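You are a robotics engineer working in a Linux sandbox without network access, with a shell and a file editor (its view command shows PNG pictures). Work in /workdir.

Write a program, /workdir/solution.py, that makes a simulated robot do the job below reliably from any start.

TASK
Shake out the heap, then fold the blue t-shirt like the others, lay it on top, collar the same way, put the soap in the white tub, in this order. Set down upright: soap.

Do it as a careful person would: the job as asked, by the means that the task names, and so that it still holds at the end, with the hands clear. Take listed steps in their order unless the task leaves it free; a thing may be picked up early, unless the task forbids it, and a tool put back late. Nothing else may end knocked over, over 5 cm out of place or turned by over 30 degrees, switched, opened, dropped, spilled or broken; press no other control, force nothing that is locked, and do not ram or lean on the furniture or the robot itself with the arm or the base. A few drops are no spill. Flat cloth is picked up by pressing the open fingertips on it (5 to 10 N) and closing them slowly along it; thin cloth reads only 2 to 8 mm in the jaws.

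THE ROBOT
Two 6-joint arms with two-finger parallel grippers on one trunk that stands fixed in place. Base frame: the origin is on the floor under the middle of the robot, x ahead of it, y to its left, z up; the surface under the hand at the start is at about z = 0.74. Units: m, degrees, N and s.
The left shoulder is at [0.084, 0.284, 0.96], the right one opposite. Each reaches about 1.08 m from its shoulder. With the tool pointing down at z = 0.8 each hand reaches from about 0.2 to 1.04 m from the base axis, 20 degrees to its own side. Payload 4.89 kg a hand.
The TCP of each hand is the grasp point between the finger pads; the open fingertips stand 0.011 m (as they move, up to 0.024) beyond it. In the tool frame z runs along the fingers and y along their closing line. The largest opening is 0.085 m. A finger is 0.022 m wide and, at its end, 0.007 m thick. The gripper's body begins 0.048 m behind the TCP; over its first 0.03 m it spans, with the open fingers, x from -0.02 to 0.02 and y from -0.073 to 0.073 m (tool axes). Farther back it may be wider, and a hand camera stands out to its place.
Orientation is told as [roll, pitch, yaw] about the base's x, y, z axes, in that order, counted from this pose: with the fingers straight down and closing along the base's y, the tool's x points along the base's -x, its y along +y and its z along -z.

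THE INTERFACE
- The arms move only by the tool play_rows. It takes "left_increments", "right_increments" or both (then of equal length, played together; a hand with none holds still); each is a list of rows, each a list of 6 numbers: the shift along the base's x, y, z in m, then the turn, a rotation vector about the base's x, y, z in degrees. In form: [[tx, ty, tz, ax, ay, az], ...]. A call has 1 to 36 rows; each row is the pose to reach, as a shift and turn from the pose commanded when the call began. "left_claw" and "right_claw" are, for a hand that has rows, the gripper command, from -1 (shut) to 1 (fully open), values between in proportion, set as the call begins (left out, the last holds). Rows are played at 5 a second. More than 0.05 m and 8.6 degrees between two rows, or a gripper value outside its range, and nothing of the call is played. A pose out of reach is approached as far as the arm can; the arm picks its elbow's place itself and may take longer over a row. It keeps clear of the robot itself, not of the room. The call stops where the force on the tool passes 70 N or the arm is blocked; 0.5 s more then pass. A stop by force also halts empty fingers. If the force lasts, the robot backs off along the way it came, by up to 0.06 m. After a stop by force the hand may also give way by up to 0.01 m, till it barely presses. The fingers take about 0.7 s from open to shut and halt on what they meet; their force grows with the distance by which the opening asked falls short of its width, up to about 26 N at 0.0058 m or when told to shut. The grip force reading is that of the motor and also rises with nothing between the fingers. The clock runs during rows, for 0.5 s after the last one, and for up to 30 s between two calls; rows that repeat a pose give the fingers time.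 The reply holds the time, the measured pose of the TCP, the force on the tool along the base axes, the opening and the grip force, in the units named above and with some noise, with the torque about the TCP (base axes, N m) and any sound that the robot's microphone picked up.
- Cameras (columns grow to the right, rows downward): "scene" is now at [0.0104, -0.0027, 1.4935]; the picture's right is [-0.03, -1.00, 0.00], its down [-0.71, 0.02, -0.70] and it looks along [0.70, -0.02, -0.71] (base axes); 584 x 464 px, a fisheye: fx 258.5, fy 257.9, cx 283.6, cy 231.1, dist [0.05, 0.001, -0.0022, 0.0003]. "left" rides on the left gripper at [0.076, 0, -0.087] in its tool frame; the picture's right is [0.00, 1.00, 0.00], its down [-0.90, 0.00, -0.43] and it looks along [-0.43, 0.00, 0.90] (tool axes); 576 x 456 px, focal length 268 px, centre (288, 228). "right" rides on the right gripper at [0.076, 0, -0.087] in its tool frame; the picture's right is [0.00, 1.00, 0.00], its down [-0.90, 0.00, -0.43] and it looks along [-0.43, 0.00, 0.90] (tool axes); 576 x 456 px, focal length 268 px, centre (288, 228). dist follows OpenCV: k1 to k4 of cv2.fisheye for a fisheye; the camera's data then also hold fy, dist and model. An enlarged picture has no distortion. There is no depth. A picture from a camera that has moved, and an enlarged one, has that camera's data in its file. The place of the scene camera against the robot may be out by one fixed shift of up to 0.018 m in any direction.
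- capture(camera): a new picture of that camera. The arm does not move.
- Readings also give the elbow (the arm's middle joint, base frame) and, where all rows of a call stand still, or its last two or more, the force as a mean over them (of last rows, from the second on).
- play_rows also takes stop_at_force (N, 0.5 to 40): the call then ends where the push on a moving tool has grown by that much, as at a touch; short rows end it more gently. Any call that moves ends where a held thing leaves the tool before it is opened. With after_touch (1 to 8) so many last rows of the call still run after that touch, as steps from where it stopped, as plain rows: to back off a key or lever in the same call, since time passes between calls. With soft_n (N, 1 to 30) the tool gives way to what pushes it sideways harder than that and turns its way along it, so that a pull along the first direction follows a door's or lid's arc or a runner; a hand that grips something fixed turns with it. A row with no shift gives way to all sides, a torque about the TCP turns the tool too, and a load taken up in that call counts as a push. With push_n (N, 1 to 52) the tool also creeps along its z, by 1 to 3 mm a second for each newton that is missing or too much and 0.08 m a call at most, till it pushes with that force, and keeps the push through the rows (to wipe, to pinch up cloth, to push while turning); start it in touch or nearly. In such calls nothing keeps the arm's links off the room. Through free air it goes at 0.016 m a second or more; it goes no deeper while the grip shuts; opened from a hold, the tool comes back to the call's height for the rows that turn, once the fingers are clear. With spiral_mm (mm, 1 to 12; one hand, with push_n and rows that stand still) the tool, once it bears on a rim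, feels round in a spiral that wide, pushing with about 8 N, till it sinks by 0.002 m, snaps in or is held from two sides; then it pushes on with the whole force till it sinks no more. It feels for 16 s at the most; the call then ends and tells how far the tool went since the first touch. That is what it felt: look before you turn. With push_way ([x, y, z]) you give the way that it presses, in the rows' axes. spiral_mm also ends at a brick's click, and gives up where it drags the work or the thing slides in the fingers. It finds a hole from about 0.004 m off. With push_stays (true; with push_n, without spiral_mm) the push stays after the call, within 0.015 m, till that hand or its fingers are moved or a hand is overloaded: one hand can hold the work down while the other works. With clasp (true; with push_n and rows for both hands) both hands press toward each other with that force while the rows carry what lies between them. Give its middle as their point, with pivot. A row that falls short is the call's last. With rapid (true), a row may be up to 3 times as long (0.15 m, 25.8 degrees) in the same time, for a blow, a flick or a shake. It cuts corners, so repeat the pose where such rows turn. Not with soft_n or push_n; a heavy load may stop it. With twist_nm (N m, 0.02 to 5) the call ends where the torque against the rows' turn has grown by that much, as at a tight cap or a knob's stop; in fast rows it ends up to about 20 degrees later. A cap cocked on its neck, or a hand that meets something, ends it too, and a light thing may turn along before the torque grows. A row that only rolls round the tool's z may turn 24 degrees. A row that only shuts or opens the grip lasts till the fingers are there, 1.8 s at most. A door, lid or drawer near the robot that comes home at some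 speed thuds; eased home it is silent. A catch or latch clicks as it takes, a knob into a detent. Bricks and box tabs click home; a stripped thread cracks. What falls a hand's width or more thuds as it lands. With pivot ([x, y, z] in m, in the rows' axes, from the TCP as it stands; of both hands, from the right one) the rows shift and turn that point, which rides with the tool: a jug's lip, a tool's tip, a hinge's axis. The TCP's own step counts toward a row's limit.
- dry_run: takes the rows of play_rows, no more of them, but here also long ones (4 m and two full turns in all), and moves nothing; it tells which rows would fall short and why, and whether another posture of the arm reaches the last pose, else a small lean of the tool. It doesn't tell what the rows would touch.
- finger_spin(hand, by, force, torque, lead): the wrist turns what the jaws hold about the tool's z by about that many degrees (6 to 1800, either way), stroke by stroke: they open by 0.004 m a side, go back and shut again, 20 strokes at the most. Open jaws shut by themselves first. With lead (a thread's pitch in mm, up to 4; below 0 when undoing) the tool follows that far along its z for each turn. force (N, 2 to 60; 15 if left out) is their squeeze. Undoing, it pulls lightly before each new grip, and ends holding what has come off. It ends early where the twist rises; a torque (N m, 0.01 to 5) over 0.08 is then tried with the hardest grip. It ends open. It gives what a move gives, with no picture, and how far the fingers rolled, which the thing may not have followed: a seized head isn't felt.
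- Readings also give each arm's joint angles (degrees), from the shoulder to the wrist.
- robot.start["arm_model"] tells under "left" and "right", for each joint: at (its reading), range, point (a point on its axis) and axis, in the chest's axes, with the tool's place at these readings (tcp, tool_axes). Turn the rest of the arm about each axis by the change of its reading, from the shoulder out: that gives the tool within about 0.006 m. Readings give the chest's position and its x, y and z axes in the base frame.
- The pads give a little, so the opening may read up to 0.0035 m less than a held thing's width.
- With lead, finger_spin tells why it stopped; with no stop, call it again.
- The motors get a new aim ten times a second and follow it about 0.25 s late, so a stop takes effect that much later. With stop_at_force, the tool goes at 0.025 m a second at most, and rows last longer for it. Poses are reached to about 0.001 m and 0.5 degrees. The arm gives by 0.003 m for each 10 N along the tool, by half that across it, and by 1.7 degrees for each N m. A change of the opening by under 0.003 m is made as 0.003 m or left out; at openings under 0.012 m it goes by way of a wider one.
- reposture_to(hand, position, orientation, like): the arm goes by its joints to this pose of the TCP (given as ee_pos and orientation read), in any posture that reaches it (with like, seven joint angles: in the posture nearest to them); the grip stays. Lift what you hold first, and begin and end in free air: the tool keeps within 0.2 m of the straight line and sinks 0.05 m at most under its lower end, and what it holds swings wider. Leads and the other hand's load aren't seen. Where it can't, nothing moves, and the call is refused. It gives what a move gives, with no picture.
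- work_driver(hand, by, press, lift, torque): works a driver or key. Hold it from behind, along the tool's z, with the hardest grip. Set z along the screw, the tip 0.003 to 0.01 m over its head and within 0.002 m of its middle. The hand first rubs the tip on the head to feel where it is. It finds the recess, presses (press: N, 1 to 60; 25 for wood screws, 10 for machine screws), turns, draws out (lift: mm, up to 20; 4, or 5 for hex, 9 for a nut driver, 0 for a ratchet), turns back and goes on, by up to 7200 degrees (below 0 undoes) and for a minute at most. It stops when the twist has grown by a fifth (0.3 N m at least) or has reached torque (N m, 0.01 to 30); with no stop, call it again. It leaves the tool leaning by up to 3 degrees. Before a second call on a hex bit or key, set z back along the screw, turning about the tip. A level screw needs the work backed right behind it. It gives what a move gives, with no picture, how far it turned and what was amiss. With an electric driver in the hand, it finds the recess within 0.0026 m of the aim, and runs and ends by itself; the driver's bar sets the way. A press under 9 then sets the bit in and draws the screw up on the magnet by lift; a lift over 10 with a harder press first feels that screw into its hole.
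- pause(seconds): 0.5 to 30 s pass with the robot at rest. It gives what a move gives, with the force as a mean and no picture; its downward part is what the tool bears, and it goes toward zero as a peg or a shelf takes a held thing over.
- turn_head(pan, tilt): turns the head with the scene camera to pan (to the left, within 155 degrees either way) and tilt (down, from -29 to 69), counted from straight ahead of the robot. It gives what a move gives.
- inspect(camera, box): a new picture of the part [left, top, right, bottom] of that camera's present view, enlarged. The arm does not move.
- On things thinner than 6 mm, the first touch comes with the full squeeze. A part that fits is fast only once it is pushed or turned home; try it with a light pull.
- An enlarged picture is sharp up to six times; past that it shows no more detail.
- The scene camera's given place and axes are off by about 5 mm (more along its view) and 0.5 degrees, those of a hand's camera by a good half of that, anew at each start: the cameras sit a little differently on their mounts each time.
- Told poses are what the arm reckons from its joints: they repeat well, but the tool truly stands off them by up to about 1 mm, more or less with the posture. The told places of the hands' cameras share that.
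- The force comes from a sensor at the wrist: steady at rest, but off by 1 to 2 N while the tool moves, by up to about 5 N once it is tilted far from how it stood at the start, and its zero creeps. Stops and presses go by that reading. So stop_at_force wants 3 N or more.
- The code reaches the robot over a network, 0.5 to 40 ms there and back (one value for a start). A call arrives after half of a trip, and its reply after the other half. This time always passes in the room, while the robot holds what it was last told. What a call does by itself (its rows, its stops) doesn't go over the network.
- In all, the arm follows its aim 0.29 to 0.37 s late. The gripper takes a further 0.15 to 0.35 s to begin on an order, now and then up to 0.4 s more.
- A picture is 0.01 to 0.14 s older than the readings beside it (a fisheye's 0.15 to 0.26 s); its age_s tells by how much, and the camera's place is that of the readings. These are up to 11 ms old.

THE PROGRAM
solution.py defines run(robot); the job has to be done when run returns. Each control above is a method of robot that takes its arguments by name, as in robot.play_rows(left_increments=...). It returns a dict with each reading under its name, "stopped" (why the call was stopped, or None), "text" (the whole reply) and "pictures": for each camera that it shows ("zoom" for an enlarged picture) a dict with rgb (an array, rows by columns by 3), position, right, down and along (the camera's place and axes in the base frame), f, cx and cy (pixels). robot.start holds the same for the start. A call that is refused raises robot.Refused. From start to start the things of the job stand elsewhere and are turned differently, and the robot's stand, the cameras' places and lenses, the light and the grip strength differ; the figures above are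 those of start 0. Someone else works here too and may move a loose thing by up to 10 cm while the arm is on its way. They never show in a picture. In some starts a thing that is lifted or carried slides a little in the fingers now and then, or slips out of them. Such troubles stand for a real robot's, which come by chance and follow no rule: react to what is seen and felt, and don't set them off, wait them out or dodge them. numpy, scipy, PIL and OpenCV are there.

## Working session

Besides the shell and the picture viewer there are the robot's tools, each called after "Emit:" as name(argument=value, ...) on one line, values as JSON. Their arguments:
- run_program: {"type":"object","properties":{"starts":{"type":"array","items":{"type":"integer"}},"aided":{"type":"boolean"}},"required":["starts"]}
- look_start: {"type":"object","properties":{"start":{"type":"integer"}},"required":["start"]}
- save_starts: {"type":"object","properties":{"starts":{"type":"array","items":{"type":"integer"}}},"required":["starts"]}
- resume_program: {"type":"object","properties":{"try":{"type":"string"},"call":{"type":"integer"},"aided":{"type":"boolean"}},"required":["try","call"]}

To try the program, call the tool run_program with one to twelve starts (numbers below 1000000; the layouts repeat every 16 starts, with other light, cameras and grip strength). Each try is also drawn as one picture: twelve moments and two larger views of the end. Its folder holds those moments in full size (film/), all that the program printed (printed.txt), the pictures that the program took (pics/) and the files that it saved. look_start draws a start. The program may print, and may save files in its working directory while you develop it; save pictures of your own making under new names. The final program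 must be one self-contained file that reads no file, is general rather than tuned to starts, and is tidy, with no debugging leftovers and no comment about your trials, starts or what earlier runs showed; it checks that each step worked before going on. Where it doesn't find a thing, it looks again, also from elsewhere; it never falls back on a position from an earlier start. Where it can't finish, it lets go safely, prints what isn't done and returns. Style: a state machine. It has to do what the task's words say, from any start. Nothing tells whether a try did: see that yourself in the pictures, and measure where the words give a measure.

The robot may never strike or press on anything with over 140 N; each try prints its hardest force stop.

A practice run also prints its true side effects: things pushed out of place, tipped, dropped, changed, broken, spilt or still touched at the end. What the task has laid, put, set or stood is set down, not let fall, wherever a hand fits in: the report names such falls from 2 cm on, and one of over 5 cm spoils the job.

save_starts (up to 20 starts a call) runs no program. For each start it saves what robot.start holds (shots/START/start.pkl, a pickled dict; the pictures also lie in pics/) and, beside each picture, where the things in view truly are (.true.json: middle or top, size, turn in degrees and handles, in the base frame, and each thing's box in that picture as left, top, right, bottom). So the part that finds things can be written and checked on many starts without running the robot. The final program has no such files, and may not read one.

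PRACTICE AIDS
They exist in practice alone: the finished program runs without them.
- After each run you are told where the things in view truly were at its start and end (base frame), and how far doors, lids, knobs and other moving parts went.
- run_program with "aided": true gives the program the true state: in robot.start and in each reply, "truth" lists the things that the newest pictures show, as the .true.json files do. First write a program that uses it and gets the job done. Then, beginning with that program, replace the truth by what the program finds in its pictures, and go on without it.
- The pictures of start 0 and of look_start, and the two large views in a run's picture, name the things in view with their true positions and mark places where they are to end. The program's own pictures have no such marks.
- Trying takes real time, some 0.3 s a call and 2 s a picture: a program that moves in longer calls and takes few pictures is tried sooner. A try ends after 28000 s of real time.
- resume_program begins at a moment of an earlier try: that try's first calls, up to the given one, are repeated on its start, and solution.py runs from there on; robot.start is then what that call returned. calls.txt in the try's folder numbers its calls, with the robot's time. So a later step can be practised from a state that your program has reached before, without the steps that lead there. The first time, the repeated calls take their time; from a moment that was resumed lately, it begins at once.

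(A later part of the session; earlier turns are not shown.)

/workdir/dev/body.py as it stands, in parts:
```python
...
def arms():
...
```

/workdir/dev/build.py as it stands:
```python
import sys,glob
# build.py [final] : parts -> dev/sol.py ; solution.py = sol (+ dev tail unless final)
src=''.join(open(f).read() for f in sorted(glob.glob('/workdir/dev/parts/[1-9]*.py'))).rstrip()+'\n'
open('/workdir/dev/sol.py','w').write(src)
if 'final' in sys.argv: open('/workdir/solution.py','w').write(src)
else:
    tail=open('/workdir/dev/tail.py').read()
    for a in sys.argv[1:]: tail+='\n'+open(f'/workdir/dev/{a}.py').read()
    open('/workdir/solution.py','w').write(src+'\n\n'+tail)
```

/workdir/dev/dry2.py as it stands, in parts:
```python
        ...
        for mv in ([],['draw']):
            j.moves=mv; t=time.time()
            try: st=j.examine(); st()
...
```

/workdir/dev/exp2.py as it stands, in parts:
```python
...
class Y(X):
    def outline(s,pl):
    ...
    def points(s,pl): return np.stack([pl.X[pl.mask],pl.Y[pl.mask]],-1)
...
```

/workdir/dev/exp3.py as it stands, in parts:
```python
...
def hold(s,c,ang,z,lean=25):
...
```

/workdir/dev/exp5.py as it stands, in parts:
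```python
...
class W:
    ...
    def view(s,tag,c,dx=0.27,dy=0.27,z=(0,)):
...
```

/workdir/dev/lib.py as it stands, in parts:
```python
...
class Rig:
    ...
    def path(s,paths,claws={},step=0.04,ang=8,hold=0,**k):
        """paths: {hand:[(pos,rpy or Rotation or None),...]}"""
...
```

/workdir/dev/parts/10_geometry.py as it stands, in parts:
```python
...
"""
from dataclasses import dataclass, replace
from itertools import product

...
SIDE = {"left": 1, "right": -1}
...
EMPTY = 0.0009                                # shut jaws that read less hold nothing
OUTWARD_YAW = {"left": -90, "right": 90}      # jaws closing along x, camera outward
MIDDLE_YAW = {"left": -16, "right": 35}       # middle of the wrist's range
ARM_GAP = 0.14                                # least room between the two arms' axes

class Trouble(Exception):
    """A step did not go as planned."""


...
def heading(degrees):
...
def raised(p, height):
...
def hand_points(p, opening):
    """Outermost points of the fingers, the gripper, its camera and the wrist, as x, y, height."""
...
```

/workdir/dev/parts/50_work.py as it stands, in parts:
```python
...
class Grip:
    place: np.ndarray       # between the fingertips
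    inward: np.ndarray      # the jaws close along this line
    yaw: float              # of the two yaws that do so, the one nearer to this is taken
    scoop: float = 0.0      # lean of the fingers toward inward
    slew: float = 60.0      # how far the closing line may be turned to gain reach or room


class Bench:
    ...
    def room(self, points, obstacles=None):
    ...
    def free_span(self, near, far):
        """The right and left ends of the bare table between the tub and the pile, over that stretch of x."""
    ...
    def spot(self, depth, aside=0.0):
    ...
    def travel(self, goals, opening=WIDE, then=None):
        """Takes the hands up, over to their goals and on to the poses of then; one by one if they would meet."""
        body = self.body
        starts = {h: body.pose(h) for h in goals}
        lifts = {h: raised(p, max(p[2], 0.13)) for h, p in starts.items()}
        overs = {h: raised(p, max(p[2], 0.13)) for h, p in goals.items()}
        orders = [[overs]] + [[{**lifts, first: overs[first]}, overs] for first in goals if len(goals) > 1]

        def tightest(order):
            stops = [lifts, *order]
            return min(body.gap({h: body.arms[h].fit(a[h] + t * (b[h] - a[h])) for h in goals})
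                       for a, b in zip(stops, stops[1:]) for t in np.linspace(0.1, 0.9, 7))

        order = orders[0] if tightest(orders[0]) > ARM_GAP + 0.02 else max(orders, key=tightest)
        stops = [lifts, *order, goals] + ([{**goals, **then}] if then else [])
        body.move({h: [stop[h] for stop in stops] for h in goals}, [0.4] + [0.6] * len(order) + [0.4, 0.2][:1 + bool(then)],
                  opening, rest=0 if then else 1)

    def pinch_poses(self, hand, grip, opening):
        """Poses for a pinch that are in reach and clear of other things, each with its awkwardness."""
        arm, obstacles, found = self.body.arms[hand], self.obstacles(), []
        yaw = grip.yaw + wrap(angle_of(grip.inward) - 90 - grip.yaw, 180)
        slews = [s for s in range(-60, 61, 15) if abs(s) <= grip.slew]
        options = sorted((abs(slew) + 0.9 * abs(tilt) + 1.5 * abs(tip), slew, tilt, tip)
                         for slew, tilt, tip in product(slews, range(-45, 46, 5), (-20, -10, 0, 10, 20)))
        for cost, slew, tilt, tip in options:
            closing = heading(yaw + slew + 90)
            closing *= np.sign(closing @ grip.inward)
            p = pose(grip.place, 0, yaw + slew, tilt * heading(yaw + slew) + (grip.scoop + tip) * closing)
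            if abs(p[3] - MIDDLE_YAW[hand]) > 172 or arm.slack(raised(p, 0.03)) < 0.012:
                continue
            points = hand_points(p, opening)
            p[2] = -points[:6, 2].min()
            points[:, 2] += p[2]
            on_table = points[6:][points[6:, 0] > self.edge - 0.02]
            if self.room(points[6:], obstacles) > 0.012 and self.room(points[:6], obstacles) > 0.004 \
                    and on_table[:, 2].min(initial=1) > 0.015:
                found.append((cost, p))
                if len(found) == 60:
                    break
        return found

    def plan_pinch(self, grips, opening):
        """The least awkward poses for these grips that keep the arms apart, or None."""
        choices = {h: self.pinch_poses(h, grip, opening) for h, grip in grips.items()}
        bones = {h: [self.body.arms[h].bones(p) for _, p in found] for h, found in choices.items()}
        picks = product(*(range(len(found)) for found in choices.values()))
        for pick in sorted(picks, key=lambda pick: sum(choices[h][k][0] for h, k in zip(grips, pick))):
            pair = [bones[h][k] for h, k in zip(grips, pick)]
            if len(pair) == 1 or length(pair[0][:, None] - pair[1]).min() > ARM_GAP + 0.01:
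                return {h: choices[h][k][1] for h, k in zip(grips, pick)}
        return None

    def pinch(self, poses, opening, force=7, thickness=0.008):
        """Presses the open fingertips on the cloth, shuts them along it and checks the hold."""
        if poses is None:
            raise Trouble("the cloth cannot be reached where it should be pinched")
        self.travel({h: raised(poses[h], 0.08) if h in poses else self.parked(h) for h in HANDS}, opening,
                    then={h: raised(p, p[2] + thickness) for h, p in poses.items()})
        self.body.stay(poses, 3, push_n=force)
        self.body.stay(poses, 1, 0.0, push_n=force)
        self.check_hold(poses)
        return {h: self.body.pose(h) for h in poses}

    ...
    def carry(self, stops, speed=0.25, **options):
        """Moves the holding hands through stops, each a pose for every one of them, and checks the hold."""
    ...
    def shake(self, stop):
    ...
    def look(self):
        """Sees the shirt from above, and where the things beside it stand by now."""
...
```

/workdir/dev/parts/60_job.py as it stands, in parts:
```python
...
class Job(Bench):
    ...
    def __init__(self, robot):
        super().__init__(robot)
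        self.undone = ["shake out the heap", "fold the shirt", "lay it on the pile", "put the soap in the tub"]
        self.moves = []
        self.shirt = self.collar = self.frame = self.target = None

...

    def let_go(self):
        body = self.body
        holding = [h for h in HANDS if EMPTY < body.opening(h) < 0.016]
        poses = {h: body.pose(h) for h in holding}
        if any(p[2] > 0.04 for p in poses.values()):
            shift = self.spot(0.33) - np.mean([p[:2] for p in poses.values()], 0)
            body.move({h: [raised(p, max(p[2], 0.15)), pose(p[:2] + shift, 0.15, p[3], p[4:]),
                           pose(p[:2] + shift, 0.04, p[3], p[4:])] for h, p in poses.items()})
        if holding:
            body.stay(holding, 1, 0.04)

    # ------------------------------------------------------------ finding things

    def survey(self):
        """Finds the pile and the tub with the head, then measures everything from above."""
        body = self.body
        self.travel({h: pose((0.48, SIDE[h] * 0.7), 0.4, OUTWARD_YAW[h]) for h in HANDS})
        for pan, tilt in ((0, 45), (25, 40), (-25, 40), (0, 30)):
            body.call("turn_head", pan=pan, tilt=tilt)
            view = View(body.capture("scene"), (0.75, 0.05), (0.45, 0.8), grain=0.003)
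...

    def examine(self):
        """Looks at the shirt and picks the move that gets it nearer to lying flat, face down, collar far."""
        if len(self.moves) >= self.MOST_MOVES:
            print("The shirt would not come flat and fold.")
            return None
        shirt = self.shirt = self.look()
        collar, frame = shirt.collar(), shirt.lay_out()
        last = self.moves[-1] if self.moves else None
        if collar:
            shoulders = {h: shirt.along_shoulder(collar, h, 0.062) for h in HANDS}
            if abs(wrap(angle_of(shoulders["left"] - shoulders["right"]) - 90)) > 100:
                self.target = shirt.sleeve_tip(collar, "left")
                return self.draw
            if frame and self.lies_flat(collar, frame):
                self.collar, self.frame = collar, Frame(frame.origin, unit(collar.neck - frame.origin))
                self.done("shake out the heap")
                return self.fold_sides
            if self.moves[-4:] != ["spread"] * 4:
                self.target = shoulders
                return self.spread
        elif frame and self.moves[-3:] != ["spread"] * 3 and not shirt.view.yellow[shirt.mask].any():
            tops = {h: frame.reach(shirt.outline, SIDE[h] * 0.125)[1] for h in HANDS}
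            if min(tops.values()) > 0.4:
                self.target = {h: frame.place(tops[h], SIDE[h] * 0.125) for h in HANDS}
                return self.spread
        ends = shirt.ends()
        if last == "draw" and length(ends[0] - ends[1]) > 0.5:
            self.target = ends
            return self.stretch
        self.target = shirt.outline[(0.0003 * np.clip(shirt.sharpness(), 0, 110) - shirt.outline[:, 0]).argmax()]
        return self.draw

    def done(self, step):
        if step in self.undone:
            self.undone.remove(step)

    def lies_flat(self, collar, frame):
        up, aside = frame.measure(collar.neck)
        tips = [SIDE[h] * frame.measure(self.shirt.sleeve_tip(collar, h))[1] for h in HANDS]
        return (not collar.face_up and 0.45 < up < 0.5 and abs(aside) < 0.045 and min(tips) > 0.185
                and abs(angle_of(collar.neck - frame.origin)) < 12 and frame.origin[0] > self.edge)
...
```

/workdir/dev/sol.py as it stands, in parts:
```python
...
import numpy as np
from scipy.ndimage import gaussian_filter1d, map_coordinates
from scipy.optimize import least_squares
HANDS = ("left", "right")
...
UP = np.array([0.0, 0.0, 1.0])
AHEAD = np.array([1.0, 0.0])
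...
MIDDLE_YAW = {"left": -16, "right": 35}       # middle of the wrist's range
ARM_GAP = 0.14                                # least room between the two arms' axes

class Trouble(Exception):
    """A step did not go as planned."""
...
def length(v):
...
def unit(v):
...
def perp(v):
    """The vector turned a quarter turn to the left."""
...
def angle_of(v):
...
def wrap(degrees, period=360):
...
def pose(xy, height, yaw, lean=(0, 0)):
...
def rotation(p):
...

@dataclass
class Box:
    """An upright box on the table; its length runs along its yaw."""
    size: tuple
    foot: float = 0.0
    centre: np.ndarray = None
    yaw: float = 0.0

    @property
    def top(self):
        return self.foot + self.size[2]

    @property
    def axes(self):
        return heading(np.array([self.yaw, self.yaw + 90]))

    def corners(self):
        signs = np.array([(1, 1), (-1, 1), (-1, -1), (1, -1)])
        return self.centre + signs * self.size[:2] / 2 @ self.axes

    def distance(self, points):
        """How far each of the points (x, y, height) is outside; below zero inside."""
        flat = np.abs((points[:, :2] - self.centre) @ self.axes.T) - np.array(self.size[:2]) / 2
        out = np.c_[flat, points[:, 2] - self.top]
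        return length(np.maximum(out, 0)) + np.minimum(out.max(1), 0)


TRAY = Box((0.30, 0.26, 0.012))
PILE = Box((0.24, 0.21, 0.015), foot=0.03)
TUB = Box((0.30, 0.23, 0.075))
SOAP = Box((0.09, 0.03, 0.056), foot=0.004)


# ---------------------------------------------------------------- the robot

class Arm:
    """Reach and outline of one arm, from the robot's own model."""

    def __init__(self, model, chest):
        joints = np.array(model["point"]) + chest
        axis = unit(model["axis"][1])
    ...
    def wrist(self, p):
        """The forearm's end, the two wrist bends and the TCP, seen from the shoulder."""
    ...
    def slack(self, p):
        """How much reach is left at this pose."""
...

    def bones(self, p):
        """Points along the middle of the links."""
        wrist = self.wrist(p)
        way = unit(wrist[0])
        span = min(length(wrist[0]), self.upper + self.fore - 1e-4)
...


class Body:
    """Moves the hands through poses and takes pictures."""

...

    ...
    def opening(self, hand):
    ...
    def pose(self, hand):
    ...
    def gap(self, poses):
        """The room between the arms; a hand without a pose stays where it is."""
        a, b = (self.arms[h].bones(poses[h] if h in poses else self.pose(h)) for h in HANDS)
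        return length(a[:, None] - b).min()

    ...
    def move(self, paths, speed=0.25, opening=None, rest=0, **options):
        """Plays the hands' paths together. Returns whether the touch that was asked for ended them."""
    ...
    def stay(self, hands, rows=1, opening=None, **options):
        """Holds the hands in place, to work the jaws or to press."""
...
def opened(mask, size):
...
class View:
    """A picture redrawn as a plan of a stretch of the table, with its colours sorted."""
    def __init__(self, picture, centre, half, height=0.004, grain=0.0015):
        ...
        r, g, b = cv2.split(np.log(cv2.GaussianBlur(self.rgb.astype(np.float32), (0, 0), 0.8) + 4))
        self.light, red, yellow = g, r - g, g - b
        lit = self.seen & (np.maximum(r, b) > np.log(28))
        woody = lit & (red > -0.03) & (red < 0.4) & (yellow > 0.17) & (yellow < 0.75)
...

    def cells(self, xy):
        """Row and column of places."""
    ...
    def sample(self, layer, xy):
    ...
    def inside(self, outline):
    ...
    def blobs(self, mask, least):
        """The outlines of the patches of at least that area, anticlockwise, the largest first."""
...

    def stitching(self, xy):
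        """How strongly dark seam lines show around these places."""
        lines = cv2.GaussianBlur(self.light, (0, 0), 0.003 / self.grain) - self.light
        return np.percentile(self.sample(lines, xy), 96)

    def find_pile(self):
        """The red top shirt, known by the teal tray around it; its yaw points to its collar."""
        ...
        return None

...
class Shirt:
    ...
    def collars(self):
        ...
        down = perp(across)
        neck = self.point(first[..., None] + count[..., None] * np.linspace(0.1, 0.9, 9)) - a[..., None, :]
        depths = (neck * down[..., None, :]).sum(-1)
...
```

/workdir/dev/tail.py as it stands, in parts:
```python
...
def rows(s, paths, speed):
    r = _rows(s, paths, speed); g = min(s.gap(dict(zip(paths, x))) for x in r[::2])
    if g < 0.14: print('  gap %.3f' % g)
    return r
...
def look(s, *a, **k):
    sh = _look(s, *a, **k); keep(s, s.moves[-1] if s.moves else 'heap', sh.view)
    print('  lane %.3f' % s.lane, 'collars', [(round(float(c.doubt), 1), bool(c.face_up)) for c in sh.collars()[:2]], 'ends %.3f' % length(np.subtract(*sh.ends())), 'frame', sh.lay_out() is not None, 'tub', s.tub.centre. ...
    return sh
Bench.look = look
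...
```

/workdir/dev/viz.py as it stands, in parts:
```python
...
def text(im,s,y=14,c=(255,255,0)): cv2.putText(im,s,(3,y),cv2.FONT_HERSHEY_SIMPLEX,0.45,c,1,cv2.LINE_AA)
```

```bash
cd /workdir; python3 - <<'EOF'
import re
def sub(f,a,b,cnt=1):
    s=open(f).read(); assert a in s,(f,a); open(f,'w').write(s.replace(a,b,cnt))
def between(f,a,b,new):
    s=open(f).read(); i=s.index(a); j=s.index(b,i) if b else len(s); open(f,'w').write(s[:i]+new+s[j:])
P='dev/parts/'
sub(P+'10_geometry.py','ARM_GAP = 0.14                                # least room between the two arms\' axes','ARM_GAP = 0.04                                # least room planned between the two arms')
sub(P+'10_geometry.py','gaussian_filter1d, map_coordinates','gaussian_filter1d, map_coordinates, maximum_filter1d')
between(P+'20_body.py','    def bones(self, p):','class Body:','''    def balls(self, p):
        """Balls that together fill the links and the hand, as x, y, z, radius."""
        fore, inner, outer, tcp = self.wrist(p)
        way, aside, turn = unit(fore), unit(inner - fore), rotation(p)
        span = min(length(fore), self.upper + self.fore - 1e-4)
        along = (self.upper ** 2 - self.fore ** 2 + span ** 2) / (2 * span)
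        elbow = along * way + np.sqrt(self.upper ** 2 - along ** 2) * unit(UP - way * way[2])
        links = [(0.137 * aside, elbow + 0.137 * aside, 0.062), (elbow + 0.18 * aside, elbow, 0.058),
                 (elbow, fore, 0.041), (fore, inner, 0.04), (inner + 0.04 * unit(inner - outer), outer, 0.04),
                 (outer + 0.04 * turn[:, 2], tcp, 0.035), (tcp + turn @ (0, -0.06, 0.08), tcp + turn @ (0, 0.06, 0.08), 0.015),
                 (tcp + turn @ (-0.09, 0, 0.11), tcp + turn @ (0, 0, 0.11), 0.012)]
        return np.concatenate([np.linspace([*a + self.base, r], [*b + self.base, r], 2 + int(length(b - a) / 0.04))
                               for a, b, r in links])


def room_between(a, b):
    return (length(a[:, None, :3] - b[:, :3]) - a[:, None, 3] - b[:, 3]).min()


''')
sub(P+'20_body.py','''        a, b = (self.arms[h].bones(poses[h] if h in poses else self.pose(h)) for h in HANDS)
        return length(a[:, None] - b).min()''','''        return room_between(*(self.arms[h].balls(poses[h] if h in poses else self.pose(h)) for h in HANDS))''')
sub(P+'30_sight.py','''        self.light, red, yellow = g, r - g, g - b
''','''        red, yellow = r - g, g - b
        self.seams = cv2.GaussianBlur(g, (0, 0), 0.003 / grain) - g
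''')
between(P+'30_sight.py','    def stitching(self, xy):','    def find_pile','''    def stitching(self, xy):
        """How strongly dark seam lines show around these places."""
        return np.percentile(self.sample(self.seams, xy), 96)

''')
open(P+'40_shirt.py','w').write('''@dataclass
class Frame:
    """Places on a garment: how far up from an origin, and how far to the left of it."""
    origin: np.ndarray
    up: np.ndarray

    @property
    def left(self):
        return perp(self.up)

    def place(self, up, left):
        return self.origin + up * self.up + left * self.left

    def measure(self, xy):
        return (xy - self.origin) @ self.up, (xy - self.origin) @ self.left

    def span(self, outline, height):
        """Where the outline's right and left sides are at that height."""
        up, left = self.measure(outline)
        band = left[np.abs(up - height) < 0.008]
        return (band.min(), band.max()) if len(band) else (0.0, 0.0)

    def reach(self, outline, offset):
        """Where the outline's lower and upper ends are at that offset from the middle."""
        return Frame(self.origin, -self.left).span(outline, -offset)


@dataclass
class Hem:
    corners: np.ndarray     # as they follow each other anticlockwise round the shirt
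    frame: Frame            # from the hem's middle toward the neck
    is_open: bool           # the body lies at its full width behind it


class Shirt:
    """The blue shirt's outline in a view, and what can be told from it."""
    STEP = 0.002

    def __init__(self, view):
        self.view = view
        patches = view.blobs(view.blue, 0.008)
        if not patches:
            raise Trouble("the blue shirt is not in view")
        hull = view.inside(cv2.convexHull(patches[0].astype(np.float32))[:, 0])
        cloth = view.inside(patches[0]) | (hull & (view.blue | opened(view.yellow | view.white, 5).astype(bool)))
        cloth = cv2.morphologyEx(cloth.astype(np.uint8), cv2.MORPH_CLOSE, np.ones((3, 3), np.uint8))
        line = gaussian_filter1d(view.blobs(cloth, 0.004)[0], 1.2, axis=0, mode="wrap")
        run = np.r_[0, np.cumsum(length(np.roll(line, -1, 0) - line))]
        marks = np.arange(0, run[-1], self.STEP)
        self.outline = np.stack([np.interp(marks, run[:-1], c, period=run[-1]) for c in line.T], 1)
        self.mask = view.inside(self.outline)
        self.points = view.xy[self.mask]
        self.shows_print = opened(self.mask & (view.yellow | view.white), 5).sum() * view.grain ** 2 > 0.0004
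        index = np.arange(len(self.outline))
        self.sharpness = wrap(angle_of(self.point(index + 14) - self.outline)
                              - angle_of(self.outline - self.point(index - 14)))
        self.corners = index[self.sharpness >= np.maximum(maximum_filter1d(self.sharpness, 21, mode="wrap"), 35)]

    def point(self, index):
        return self.outline[index % len(self.outline)]

    def inward(self, place, radius=0.04):
        """The way into the cloth from a place on its outline."""
        return unit(self.points[length(self.points - place) < radius].mean(0) - place)

    def end(self, way):
        """The corner that sticks out farthest that way."""
        return self.outline[(self.outline @ way + 0.0003 * np.clip(self.sharpness, 0, 110)).argmax()]

    def partner(self, corner, way=(0, 0)):
        """The corner, about a hem's length from this one, that is freest to be pinched; or None."""
        def merit(k):
            crowd = (length(self.points - self.outline[k]) < 0.05).sum() * self.view.grain ** 2 / (np.pi * 0.05 ** 2)
            offset = self.outline[k] - corner
            return -crowd - abs(length(offset) - 0.32) + offset @ way

        near = [k for k in self.corners if 0.27 < length(self.outline[k] - corner) < 0.43]
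        return self.outline[max(near, key=merit)] if near else None

    def stitching(self, index):
        """How strongly a seam line runs beside that stretch of the outline."""
        inward = perp(unit(self.point(index + 7) - self.point(index - 7)))
        depths = np.array([np.linspace(d - slant, d + slant, len(index))
                           for d in np.arange(0.009, 0.028, 0.001) for slant in np.arange(-0.006, 0.007, 0.002)])
        return np.median(self.view.sample(self.view.seams, self.point(index) + depths[..., None] * inward), 1).max()

    def hem(self):
        """The hem, if both its corners show: a straight, stitched edge of the right length."""
        found = []
        for first, last in product(self.corners, repeat=2):
            a, b = self.outline[first], self.outline[last]
            index = first + np.arange(8, (last - first) % len(self.outline) - 8)
            frame = Frame((a + b) / 2, perp(unit(b - a)))
            if not 0.26 < length(b - a) < 0.36 or np.abs(frame.measure(self.point(index))[0]).max() > 0.022:
                continue
            sides = np.array([frame.span(self.outline, height) for height in (0.05, 0.1, 0.15, 0.2)])
            is_open = np.abs(np.abs(sides) - 0.155).max() < 0.04 and frame.reach(self.outline, 0)[1] > 0.35
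            found.append((self.stitching(index) + 0.015 * is_open, Hem(np.array([a, b]), frame, is_open)))
        merit, hem = max(found, key=lambda f: f[0], default=(0, None))
        return hem if merit > 0.022 else None

''')
EOF
python3 dev/build.py; cat > dev/t_hem.py <<'EOF'
import sys,pickle,glob,numpy as np
sys.path.insert(0,'/workdir/dev')
from sol import *
from PIL import Image,ImageDraw
def load(f):
    d=pickle.load(open(f,'rb')); v=View(d['cam'],(d['E']+0.28,d['yc']),(0.34,0.33)); return d,Shirt(v)
if __name__=='__main__':
  W=int(sys.argv[1]); ims=[]
  for f in sys.argv[2:]:
    d,s=load(f); im=Image.fromarray(s.view.rgb); D=ImageDraw.Draw(im); px=lambda p:tuple(s.view.cells(np.array(p[:2]))[::-1])
    dot=lambda p,c,r=5:D.ellipse([px(p)[0]-r,px(p)[1]-r,px(p)[0]+r,px(p)[1]+r],outline=c,width=3)
    h=s.hem()
    if h: D.line([px(h.corners[0]),px(h.corners[1])],fill=(0,255,0) if h.is_open else (255,255,0),width=4)
    else:
        t=s.end(AHEAD); q=s.partner(t)
        if q is not None and 'draw' in f: D.line([px(t),px(q)],fill=(255,120,255),width=3)
    if d['truth']:
        for k,c in enumerate(d['truth']['own_corners']): dot(c,(255,0,0) if k<2 else (255,255,255))
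    im=im.resize((W,W*im.height//im.width),Image.LANCZOS); ImageDraw.Draw(im).text((2,2),f.split('start')[1][:-4]+(' P' if s.shows_print else ''),fill=(255,255,0)); ims.append(im)
  cols=1840//W; H=ims[0].height; M=Image.new('RGB',(cols*W,-(-len(ims)//cols)*H))
  for k,i in enumerate(ims): M.paste(i,(k%cols*W,k//cols*H))
  M.save('/workdir/dev/v/m.png')
EOF
python3 dev/t_hem.py 184 $(ls runs/018_start{1,12,13,4,7}/v*.pkl | grep -v heap) $(ls runs/018_start11/v*.pkl | grep -v 'heap\|stretch')
```

```text
(no output)
```

View /workdir/dev/v/m.png

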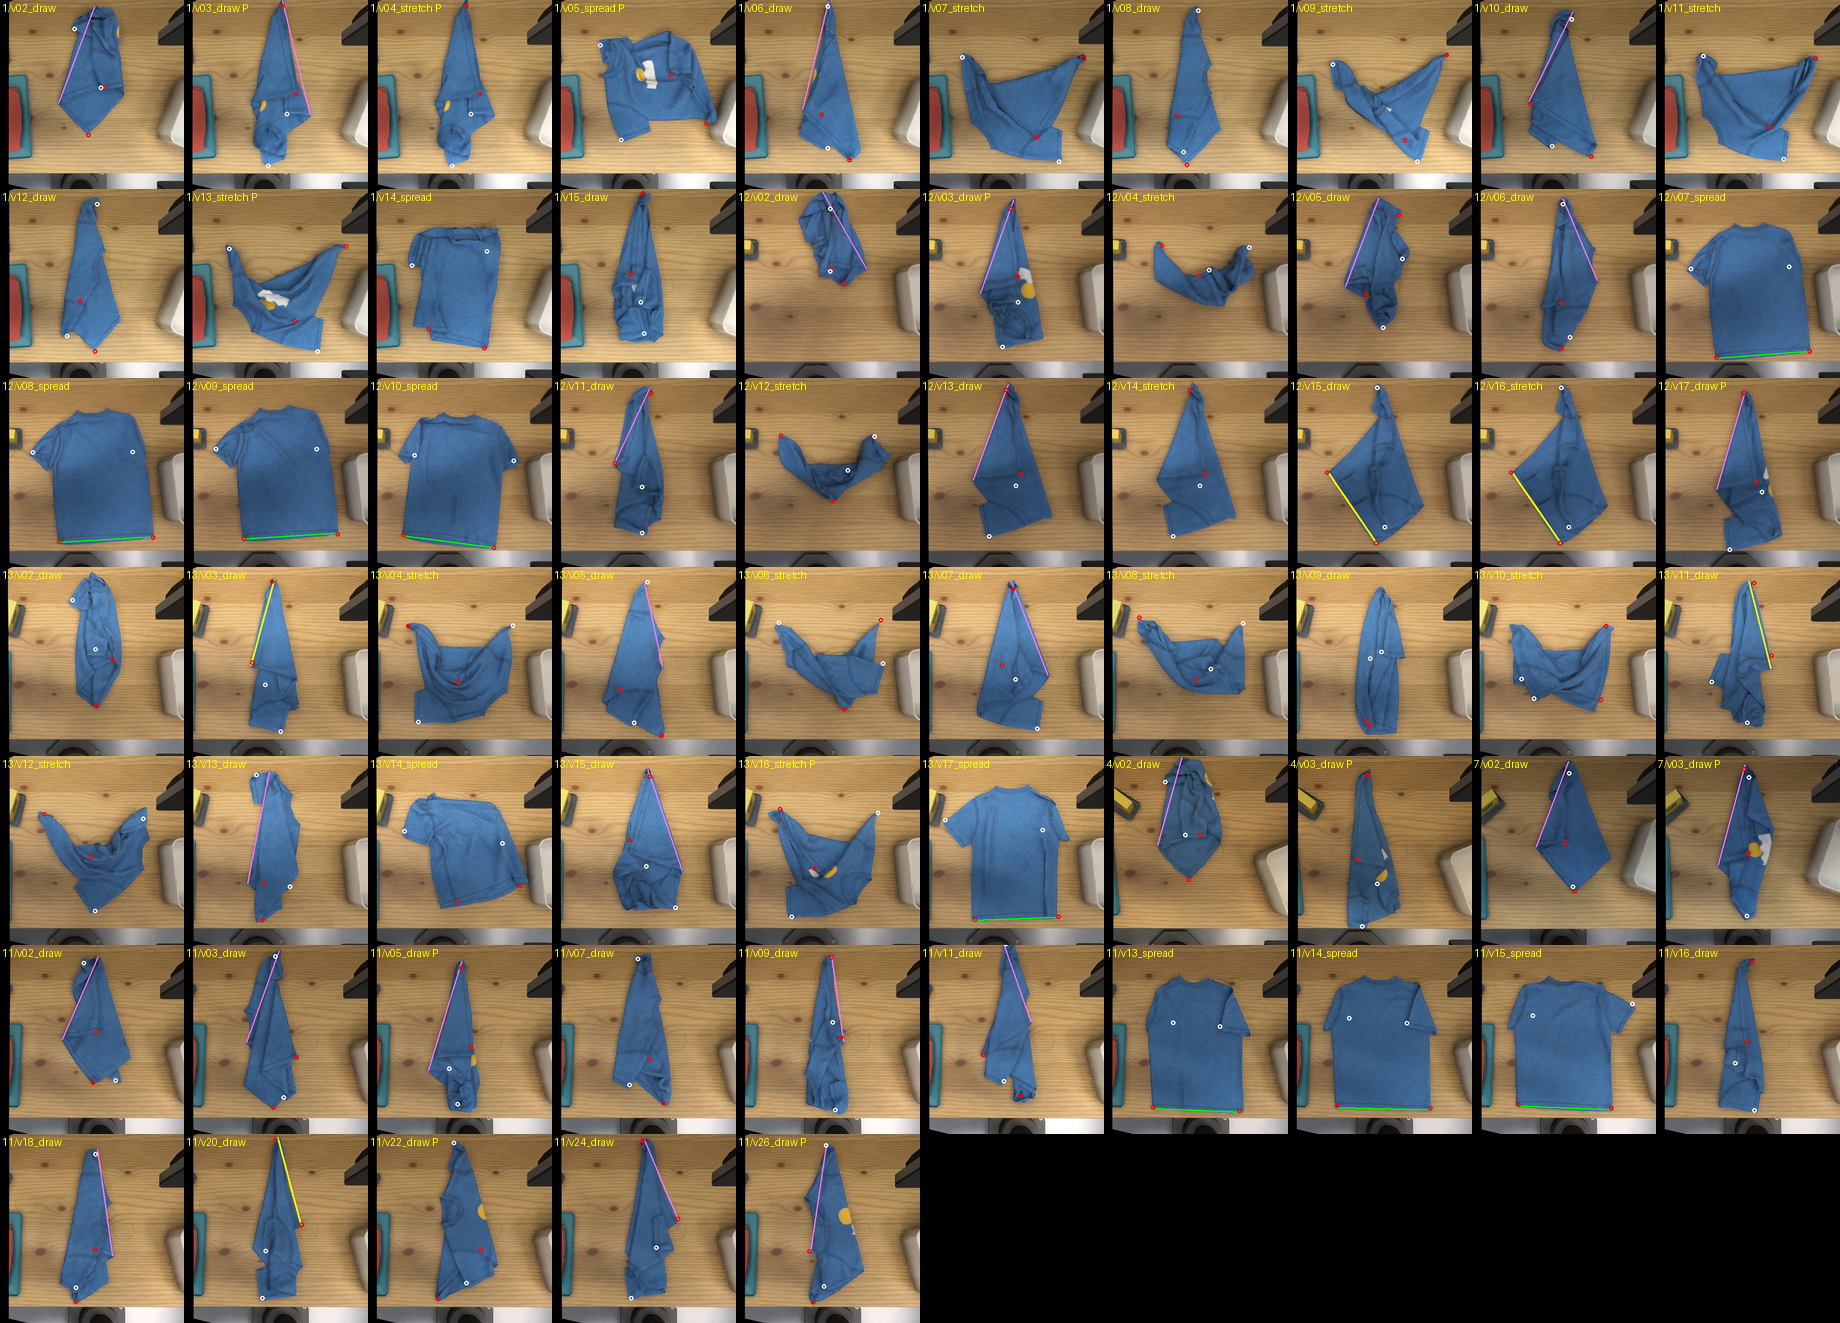

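```bash
cd /workdir; cat > dev/ed.py <<'EOF'
P='/workdir/dev/parts/'
def sub(f,a,b,cnt=1):
    f=f if f[0]=='/' else P+f
    s=open(f).read(); assert a in s,(f,a); open(f,'w').write(s.replace(a,b,cnt))
def between(f,a,b,new):
    f=f if f[0]=='/' else P+f
    s=open(f).read(); i=s.index(a); j=s.index(b,i) if b else len(s); open(f,'w').write(s[:i]+new+s[j:])
EOF
python3 - <<'EOF'
import sys; sys.path.insert(0,'/workdir/dev')
from ed import *
sub('50_work.py','    slew: float = 60.0 ','    slew: float = 90.0 ')
between('50_work.py','    def pinch_poses(self','    def pinch(self','''    def pinch_poses(self, hand, grip, opening):
        """Poses for a pinch that are in reach and clear of other things, each with its awkwardness."""
        arm, obstacles, found = self.body.arms[hand], self.obstacles(), []
        slews = [s for s in range(-75, 91, 15) if abs(s) <= grip.slew]
        options = sorted((0.6 * abs(slew) + abs(tilt) + 2 * abs(tip), slew, tilt, tip)
                         for slew, tilt, tip in product(slews, range(-45, 46, 9), (-7, 0, 7)))
        for cost, slew, tilt, tip in options:
            closing = heading(angle_of(grip.inward) + slew)
            yaw = grip.yaw + wrap(angle_of(closing) - 90 - grip.yaw, 180)
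            p = pose(grip.place, 0, yaw, tilt * heading(yaw) + (grip.scoop + tip) * closing)
            if abs(yaw - MIDDLE_YAW[hand]) > 172 or arm.slack(raised(p, 0.03)) < 0.015:
                continue
            points = hand_points(p, opening)
            p[2] = -points[:6, 2].min()
            points[:, 2] += p[2]
            on_table = points[6:][points[6:, 0] > self.edge - 0.02]
            if self.room(points[6:], obstacles) > 0.012 and self.room(points[:6], obstacles) > 0.004 \\
                    and on_table[:, 2].min(initial=1) > 0.015:
                found.append((cost, p))
        return found[:80]

    def plan_pinch(self, *choices, opening):
        """Of several choices of grips for the hands, the least awkward poses that keep the arms apart."""
        plans = []
        for grips in choices:
            found = [self.pinch_poses(h, grip, opening) for h, grip in grips.items()]
            plans += [(sum(cost for cost, _ in pick), {h: p for h, (_, p) in zip(grips, pick)}) for pick in product(*found)]

        @cache
        def balls(hand, p, height):
            return self.body.arms[hand].balls(raised(np.array(p), height))

        for _, poses in sorted(plans, key=lambda plan: plan[0])[:2500]:
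            if len(poses) == 1 or all(room_between(*(balls(h, tuple(p), height) for h, p in poses.items())) > ARM_GAP
                                      for height in (0.0, CLEAR)):
                return poses
        return None

''')
sub('10_geometry.py','from itertools import product','from functools import cache\nfrom itertools import product')
sub('10_geometry.py','\n\nclass Trouble','CLEAR = 0.11                                  # height at which fingertips pass over everything\n\n\nclass Trouble')
sub('10_geometry.py','two arms\n\nCLEAR','two arms\nCLEAR') if 'two arms\n\nCLEAR' in open(P+'10_geometry.py').read() else None
sub('50_work.py','max(p[2], 0.13)','max(p[2], CLEAR)',2)
sub('50_work.py','order = orders[0] if tightest(orders[0]) > ARM_GAP + 0.02 else max(orders, key=tightest)','order = orders[0] if tightest(orders[0]) > ARM_GAP else max(orders, key=tightest)')
sub('50_work.py','np.linspace(0.1, 0.9, 7)','np.linspace(0.1, 0.9, 9)')
between('60_job.py','    def examine(self):',None,'''    def examine(self):
        """Looks at the shirt and picks the move that gets it nearer to lying flat, face down, hem far."""
        if len(self.moves) >= self.MOST_MOVES:
            print("The shirt would not come flat and fold.")
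            return None
        shirt = self.shirt = self.look()
        hem = shirt.hem()
        pairs = []
        if hem and hem.is_open:
            right, left = hem.corners[::-1] if shirt.shows_print else hem.corners
            if abs(wrap(angle_of(left - right) - 90)) < 125:
                pairs = [(left, right)]
            else:
                sides = [(c, shirt.partner(c, unit(c - hem.frame.origin))) for c in hem.corners]
                pairs = [pair[::way] for pair in sides if pair[1] is not None for way in (1, -1)]
        else:
            if hem:
                pair = tuple(hem.corners)
            elif self.moves[-1:] == ["draw"]:
                pair = shirt.end(AHEAD), shirt.partner(shirt.end(AHEAD))
            else:
                pair = shirt.end(unit([-1, 0.8])), shirt.end(unit([-1, -0.8]))
            if self.moves and self.moves[-4:] != ["open"] * 4 and pair[1] is not None and length(pair[0] - pair[1]) > 0.17:
                pairs = [pair, pair[::-1]]
        self.plan = self.plan_pinch(*(self.corner_grips(*pair) for pair in pairs
                                      if abs(wrap(angle_of(pair[0] - pair[1]) - 90)) < 125), opening=0.04)
        if self.plan is None:
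            return self.draw
        self.moves.append("spread" if hem and hem.is_open else "open")
        return self.spread

    def done(self, step):
        if step in self.undone:
            self.undone.remove(step)

    def corner_grip(self, corner, yaw):
        inward = self.shirt.inward(corner)
        place = corner + 0.018 * inward
        place[0] = max(place[0], self.edge + 0.015)
        return Grip(place, perp(inward), yaw)

    def corner_grips(self, left, right):
        turn = wrap(90 - angle_of(left - right))
        return {h: self.corner_grip(corner, OUTWARD_YAW[h] / 2 - 0.6 * turn) for h, corner in zip(HANDS, (left, right))}

    def draw(self):
        """Lifts the shirt by a corner, shakes it and draws it in over the table's edge: its farthest corner trails."""
        self.moves.append("draw")
        corner = self.shirt.end(-AHEAD)
        plan = self.plan_pinch(*({h: self.corner_grip(corner, OUTWARD_YAW[h] / 3)} for h in HANDS), opening=0.045)
        (hand, held), = self.pinch(plan, 0.045, thickness=0.014).items()
        high = {hand: pose(self.spot(0.16), 0.58, held[3])}
        self.carry([{hand: raised(held, 0.16)}, high], 0.4)
        self.shake(high)
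        end = self.spot(0.53, SIDE[hand] * 0.08)
        way = [(self.spot(-0.05), 0.56), (self.spot(-0.05), 0.2), (self.spot(0.06), 0.06), (end, 0.025)]
        self.carry([{hand: pose(place, height, held[3])} for place, height in way], [0.3, 0.4, 0.25, 0.25])
        self.body.stay([hand], 1, 0.045)
        return self.examine

    def spread(self):
        """Shakes the shirt out between two corners and draws it flat onto the table over the edge."""
        held = self.pinch(self.plan, 0.04, thickness=0.01)
        line, middle = held["left"][:2] - held["right"][:2], (held["left"][:2] + held["right"][:2]) / 2
        turn, width = wrap(90 - angle_of(line)), min(length(line), 0.46)
        yaws = {h: np.clip(held[h][3] + turn, MIDDLE_YAW[h] - 150, MIDDLE_YAW[h] + 150) for h in HANDS}

        def lifting(t):
            centre, way = middle + t * (self.spot(0.1) - middle), heading(angle_of(line) + t * turn)
            return {h: pose(centre + SIDE[h] * way * width / 2, 0.06 + 0.52 * t ** 1.5, p[3] + t * (yaws[h] - p[3]),
                            p[4:] * (1 - t * t)) for h, p in held.items()}

        def stop(depth, height, wider=0.0, free=(-1, 1)):
            ys = np.clip(self.lane + np.array([1, -1]) * (width + wider) / 2, *free)
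            return {h: pose((self.edge + depth, y), height, yaws[h]) for h, y in zip(HANDS, ys)}

        self.carry([lifting(t) for t in np.linspace(0, 1, 5)], 0.4)
        self.carry([stop(0.1, 0.58, min(0.1, 0.48 - width))], stop_at_force=3)
        width = self.body.pose("left")[1] - self.body.pose("right")[1] - 0.012
        self.shake(stop(0.1, 0.6))
        free = np.add(self.free_span(0.35, 0.55), (0.04, -0.04))
        self.carry([stop(-0.05, 0.58), stop(-0.05, 0.25), stop(0.1, 0.11), stop(0.3, 0.09), stop(0.45, 0.05, free=free),
                    stop(0.48, 0.018, free=free)], [0.3, 0.4, 0.25, 0.25, 0.25, 0.25])
        self.body.stay(HANDS, 1, 0.04)
        return self.examine

''')
between('60_job.py','    def let_go(self):','    # ------------------------------------------------------------ finding','''    def let_go(self):
        """Brings the hands apart, each to its own side, and sets down what they hold."""
        body = self.body
        holding = [h for h in HANDS if EMPTY < body.opening(h) < 0.016]
        poses = {h: body.pose(h) for h in holding}
        if any(p[2] > CLEAR for p in poses.values()):
            shift = self.spot(0.33) - np.mean([p[:2] for p in poses.values()], 0)
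            with suppress(Trouble):
                body.move({h: [pose(p[:2] + shift, 0.15, p[3], p[4:]), pose(p[:2] + shift, 0.04, p[3], p[4:])]
                           for h, p in poses.items()})
        if holding:
            body.stay(holding, 1, 0.04)
        for hand in sorted(HANDS, key=lambda h: body.pose(h)[0]):
            if body.gap({}) < ARM_GAP:
                p = body.pose(hand)
                with suppress(Trouble):
                    body.move({hand: [pose(p[:2] + (0, SIDE[hand] * 0.1), max(p[2], CLEAR), p[3], p[4:])]})

''')
sub('10_geometry.py','from dataclasses','from contextlib import suppress\nfrom dataclasses')
sub('60_job.py','self.shirt = self.collar = self.frame = self.target = None','self.shirt = self.frame = self.plan = None')
T='/workdir/dev/tail.py'
between(T,"    print('  lane %.3f'","    return sh","""    hem = sh.hem(); print('  lane %.3f' % s.lane, 'hem', hem and (hem.corners.round(2).tolist(), bool(hem.is_open)), 'print', sh.shows_print, 'tub', s.tub.centre.round(3), 'soap', s.soap.centre.round(3))
""")
sub(T,"g < 0.14","g < 0.03")
EOF
echo "Job.MOST_MOVES = 11" > dev/short.py; python3 dev/build.py short; sed -i 's/j.moves=mv; t=/j.moves=list(mv); t=/; s/for mv in (\[\],\[.draw.\]):/for mv in ([["draw"]] if "draw" in f else [["open"]]):/' dev/dry2.py; python3 dev/dry2.py 018_start12/v{03_draw,07_spread,13_draw,15_draw}.pkl 018_start11/v{03_draw,20_draw,12_stretch,13_spread}.pkl 009_start4/v04_edge.pkl 018_start7/v03_draw.pkl| grep -v "PIC\|o85.0\|lane" | awk '!/^  #/ || /0\.0[012].\|/' | cut -c1-150 | uniq -f 2 | head -70
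```

```text
===== 018_start12/v03_draw.pkl 0.5 0.498901752223057
STATE draw t2 real 1 call 4
  #5 t4 l(0.566 0.124 0.011|-28 -0 -0) F0,0,0 o45.0 r(0.727 -0.290 0.420|90 -0 -0) F0,0,0 o45.0 
  #6 t5 l(0.566 0.124 0.011|-28 -0 -0) F0,0,0 o45.0 
  #7 t6 l(0.566 0.124 0.011|-28 -0 -0) F0,0,0 o3.0 
  #10 t16 l(1.030 0.175 0.025|-28 19 -5) F0,0,0 o3.0 
  #11 t17 l(1.030 0.175 0.025|-28 19 -5) F0,0,0 o45.0 
cpu 1.560492753982544
===== 018_start12/v07_spread.pkl 0.5 0.498901752223057
STATE spread t2 real 3 call 15
  #16 t5 l(0.828 0.291 0.008|-78 -0 -0) F0,0,0 o40.0 r(0.524 0.194 0.008|-45 -0 -0) F0,0,0 o40.0 
  #18 t7 l(0.828 0.291 0.008|-78 -0 -0) F0,0,0 o3.0 r(0.524 0.194 0.008|-45 -0 -0) F0,0,0 o3.0 
  #22 t18 l(0.980 0.290 0.018|-5 4 -1) F0,0,0 o3.0 r(0.980 -0.109 0.018|28 13 4) F0,0,0 o3.0 
  #23 t18 l(0.980 0.290 0.018|-5 4 -1) F0,0,0 o40.0 r(0.980 -0.109 0.018|28 13 4) F0,0,0 o40.0 
cpu 1.2491888999938965
===== 018_start12/v13_draw.pkl 0.5 0.498901752223057
STATE draw t2 real 4 call 27
  #28 t4 l(0.566 0.173 0.011|-30 -0 -0) F0,0,0 o45.0 r(0.727 -0.290 0.420|90 -0 -0) F0,0,0 o45.0 
  #29 t5 l(0.566 0.173 0.011|-30 -0 -0) F0,0,0 o45.0 
  #30 t6 l(0.566 0.173 0.011|-30 -0 -0) F0,0,0 o3.0 
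  #33 t16 l(1.030 0.175 0.025|-31 19 -5) F0,0,0 o3.0 
  #34 t17 l(1.030 0.175 0.025|-31 19 -5) F0,0,0 o45.0 
cpu 0.966998815536499
===== 018_start12/v15_draw.pkl 0.5 0.498901752223057
STATE spread t2 real 5 call 38
  #39 t4 l(0.775 0.260 0.008|-95 -0 -0) F0,0,0 o40.0 r(0.541 0.101 0.008|-8 -0 -0) F0,0,0 o40.0 
  #41 t6 l(0.775 0.260 0.008|-95 -0 -0) F0,0,0 o3.0 r(0.541 0.101 0.008|-8 -0 -0) F0,0,0 o3.0 
  #45 t17 l(0.980 0.280 0.018|-39 4 -1) F0,0,0 o3.0 r(0.980 -0.090 0.018|47 13 5) F0,0,0 o3.0 
  #46 t18 l(0.980 0.280 0.018|-39 4 -1) F0,0,0 o40.0 r(0.980 -0.090 0.018|47 13 5) F0,0,0 o40.0 
cpu 0.9148359298706055
===== 018_start11/v03_draw.pkl 0.35000000000000003 0.34392382134963706
STATE spread t2 real 6 call 50
  #51 t6 l(0.927 0.214 0.009|-28 8 -4) F0,0,0 o40.0 r(0.615 0.306 0.009|-84 -1 9) F0,0,0 o40.0 
  #53 t8 l(0.927 0.214 0.009|-28 8 -4) F0,0,0 o3.0 r(0.615 0.306 0.009|-84 -1 9) F0,0,0 o3.0 
  #57 t20 l(0.830 0.427 0.018|78 -0 -0) F0,0,0 o3.0 r(0.830 0.013 0.018|23 -0 -0) F0,0,0 o3.0 
  #58 t20 l(0.830 0.427 0.018|78 -0 -0) F0,0,0 o40.0 r(0.830 0.013 0.018|23 -0 -0) F0,0,0 o40.0 
cpu 0.623786211013794
===== 018_start11/v20_draw.pkl 0.35000000000000003 0.34392382134963706
STATE spread t2 real 7 call 62
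  #63 t4 l(0.935 0.211 0.008|-8 -0 -0) F0,0,0 o40.0 r(0.641 0.144 0.008|75 -0 -0) F0,0,0 o40.0 
  #65 t6 l(0.935 0.211 0.008|-8 -0 -0) F0,0,0 o3.0 r(0.641 0.144 0.008|75 -0 -0) F0,0,0 o3.0 
  #69 t17 l(0.830 0.415 0.018|69 -0 -0) F0,0,0 o3.0 r(0.830 0.025 0.018|152 -0 -0) F0,0,0 o3.0 
  #70 t18 l(0.830 0.415 0.018|69 -0 -0) F0,0,0 o40.0 r(0.830 0.025 0.018|152 -0 -0) F0,0,0 o40.0 
cpu 0.762592077255249
===== 018_start11/v12_stretch.pkl 0.35000000000000003 0.34392382134963706
STATE spread t2 real 8 call 74
  #75 t4 l(0.485 0.318 0.008|-42 -0 -0) F0,0,0 o40.0 r(0.421 0.096 0.008|42 -0 -0) F0,0,0 o40.0 
  #77 t6 l(0.485 0.318 0.008|-42 -0 -0) F0,0,0 o3.0 r(0.421 0.096 0.008|42 -0 -0) F0,0,0 o3.0 
  #81 t17 l(0.830 0.379 0.018|-26 -0 -0) F0,0,0 o3.0 r(0.830 0.061 0.018|58 -0 -0) F0,0,0 o3.0 
  #82 t17 l(0.830 0.379 0.018|-26 -0 -0) F0,0,0 o40.0 r(0.830 0.061 0.018|58 -0 -0) F0,0,0 o40.0 
cpu 0.6876778602600098
===== 018_start11/v13_spread.pkl 0.35000000000000003 0.34392382134963706
STATE spread t2 real 9 call 86
  #87 t4 l(0.391 0.357 0.008|-40 -0 -0) F0,0,0 o40.0 r(0.377 0.064 0.008|45 -0 -0) F0,0,0 o40.0 
  #89 t6 l(0.391 0.357 0.008|-40 -0 -0) F0,0,0 o3.0 r(0.377 0.064 0.008|45 -0 -0) F0,0,0 o3.0 
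  #93 t17 l(0.830 0.411 0.018|-38 -0 -0) F0,0,0 o3.0 r(0.830 0.029 0.018|48 -0 -0) F0,0,0 o3.0 
  #94 t17 l(0.830 0.411 0.018|-38 -0 -0) F0,0,0 o40.0 r(0.830 0.029 0.018|48 -0 -0) F0,0,0 o40.0 
cpu 1.3819029331207275
===== 009_start4/v04_edge.pkl 0.5 0.5
STATE spread t2 real 10 call 98
  #99 t4 l(0.516 0.173 0.008|-34 -0 -0) F0,0,0 o40.0 r(0.559 -0.100 0.008|48 -0 -0) F0,0,0 o40.0 
  #101 t6 l(0.516 0.173 0.008|-34 -0 -0) F0,0,0 o3.0 r(0.559 -0.100 0.008|48 -0 -0) F0,0,0 o3.0 
  #105 t17 l(0.980 0.155 0.018|-43 10 -3) F0,0,0 o3.0 r(0.980 -0.169 0.018|39 10 3) F0,0,0 o3.0 
  #106 t17 l(0.980 0.155 0.018|-43 10 -3) F0,0,0 o40.0 r(0.980 -0.169 0.018|39 10 3) F0,0,0 o40.0 
cpu 0.6669995784759521
===== 018_start7/v03_draw.pkl 0.35000000000000003 0.3495493689296849
STATE spread t2 real 11 call 110
  #111 t5 l(0.922 0.148 0.008|-171 -0 -0) F0,0,0 o40.0 r(0.581 0.233 0.013|-75 -7 26) F0,0,0 o40.0 
  #113 t7 l(0.922 0.148 0.008|-171 -0 -0) F0,0,0 o3.0 r(0.581 0.233 0.013|-75 -7 26) F0,0,0 o3.0 
  #117 t18 l(0.830 0.315 0.018|-67 -0 -0) F0,0,0 o3.0 r(0.830 -0.052 0.018|30 -0 -0) F0,0,0 o3.0 
```

```bash
cd /workdir; python3 - <<'EOF'
import sys; sys.path.insert(0,'/workdir/dev')
from ed import *
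sub('60_job.py','''                sides = [(c, shirt.partner(c, unit(c - hem.frame.origin))) for c in hem.corners]
                pairs = [pair[::way] for pair in sides if pair[1] is not None for way in (1, -1)]''','''                sides = [(c, shirt.end(unit(unit(c - hem.frame.origin) + 0.4 * hem.frame.up))) for c in hem.corners]
                pairs = [pair[::way] for pair in sides for way in (1, -1)]''')
sub('40_shirt.py','def partner(self, corner, way=(0, 0)):','def partner(self, corner):')
sub('40_shirt.py','''            offset = self.outline[k] - corner
            return -crowd - abs(length(offset) - 0.32) + offset @ way''','''            return -crowd - abs(length(self.outline[k] - corner) - 0.32)''')
EOF
python3 dev/build.py short; python3 dev/dry2.py 018_start11/v13_spread.pkl 018_start13/v17_spread.pkl | grep "o40\|gap\|!!\|TROU" | cut -c1-150
```

```text
  #5 t5 l(0.377 0.064 0.008|45 -0 -0) F0,0,0 o40.0 r(0.650 0.041 0.008|69 -0 -0) F0,0,0 o40.0 
  #6 t6 l(0.377 0.064 0.008|45 -0 -0) F0,0,0 o40.0 r(0.650 0.041 0.008|69 -0 -0) F0,0,0 o40.0 
  #12 t18 l(0.830 0.401 0.018|-40 -0 -0) F0,0,0 o40.0 r(0.830 0.039 0.018|-16 -0 -0) F0,0,0 o40.0 
  #17 t5 l(0.819 0.268 0.008|-103 -0 -0) F0,0,0 o40.0 r(0.485 0.173 0.008|-43 -0 -0) F0,0,0 o40.0 
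  #18 t6 l(0.819 0.268 0.008|-103 -0 -0) F0,0,0 o40.0 r(0.485 0.173 0.008|-43 -0 -0) F0,0,0 o40.0 
  #24 t18 l(0.930 0.240 0.018|-29 -0 -0) F0,0,0 o40.0 r(0.930 -0.165 0.018|31 -0 -0) F0,0,0 o40.0 
```

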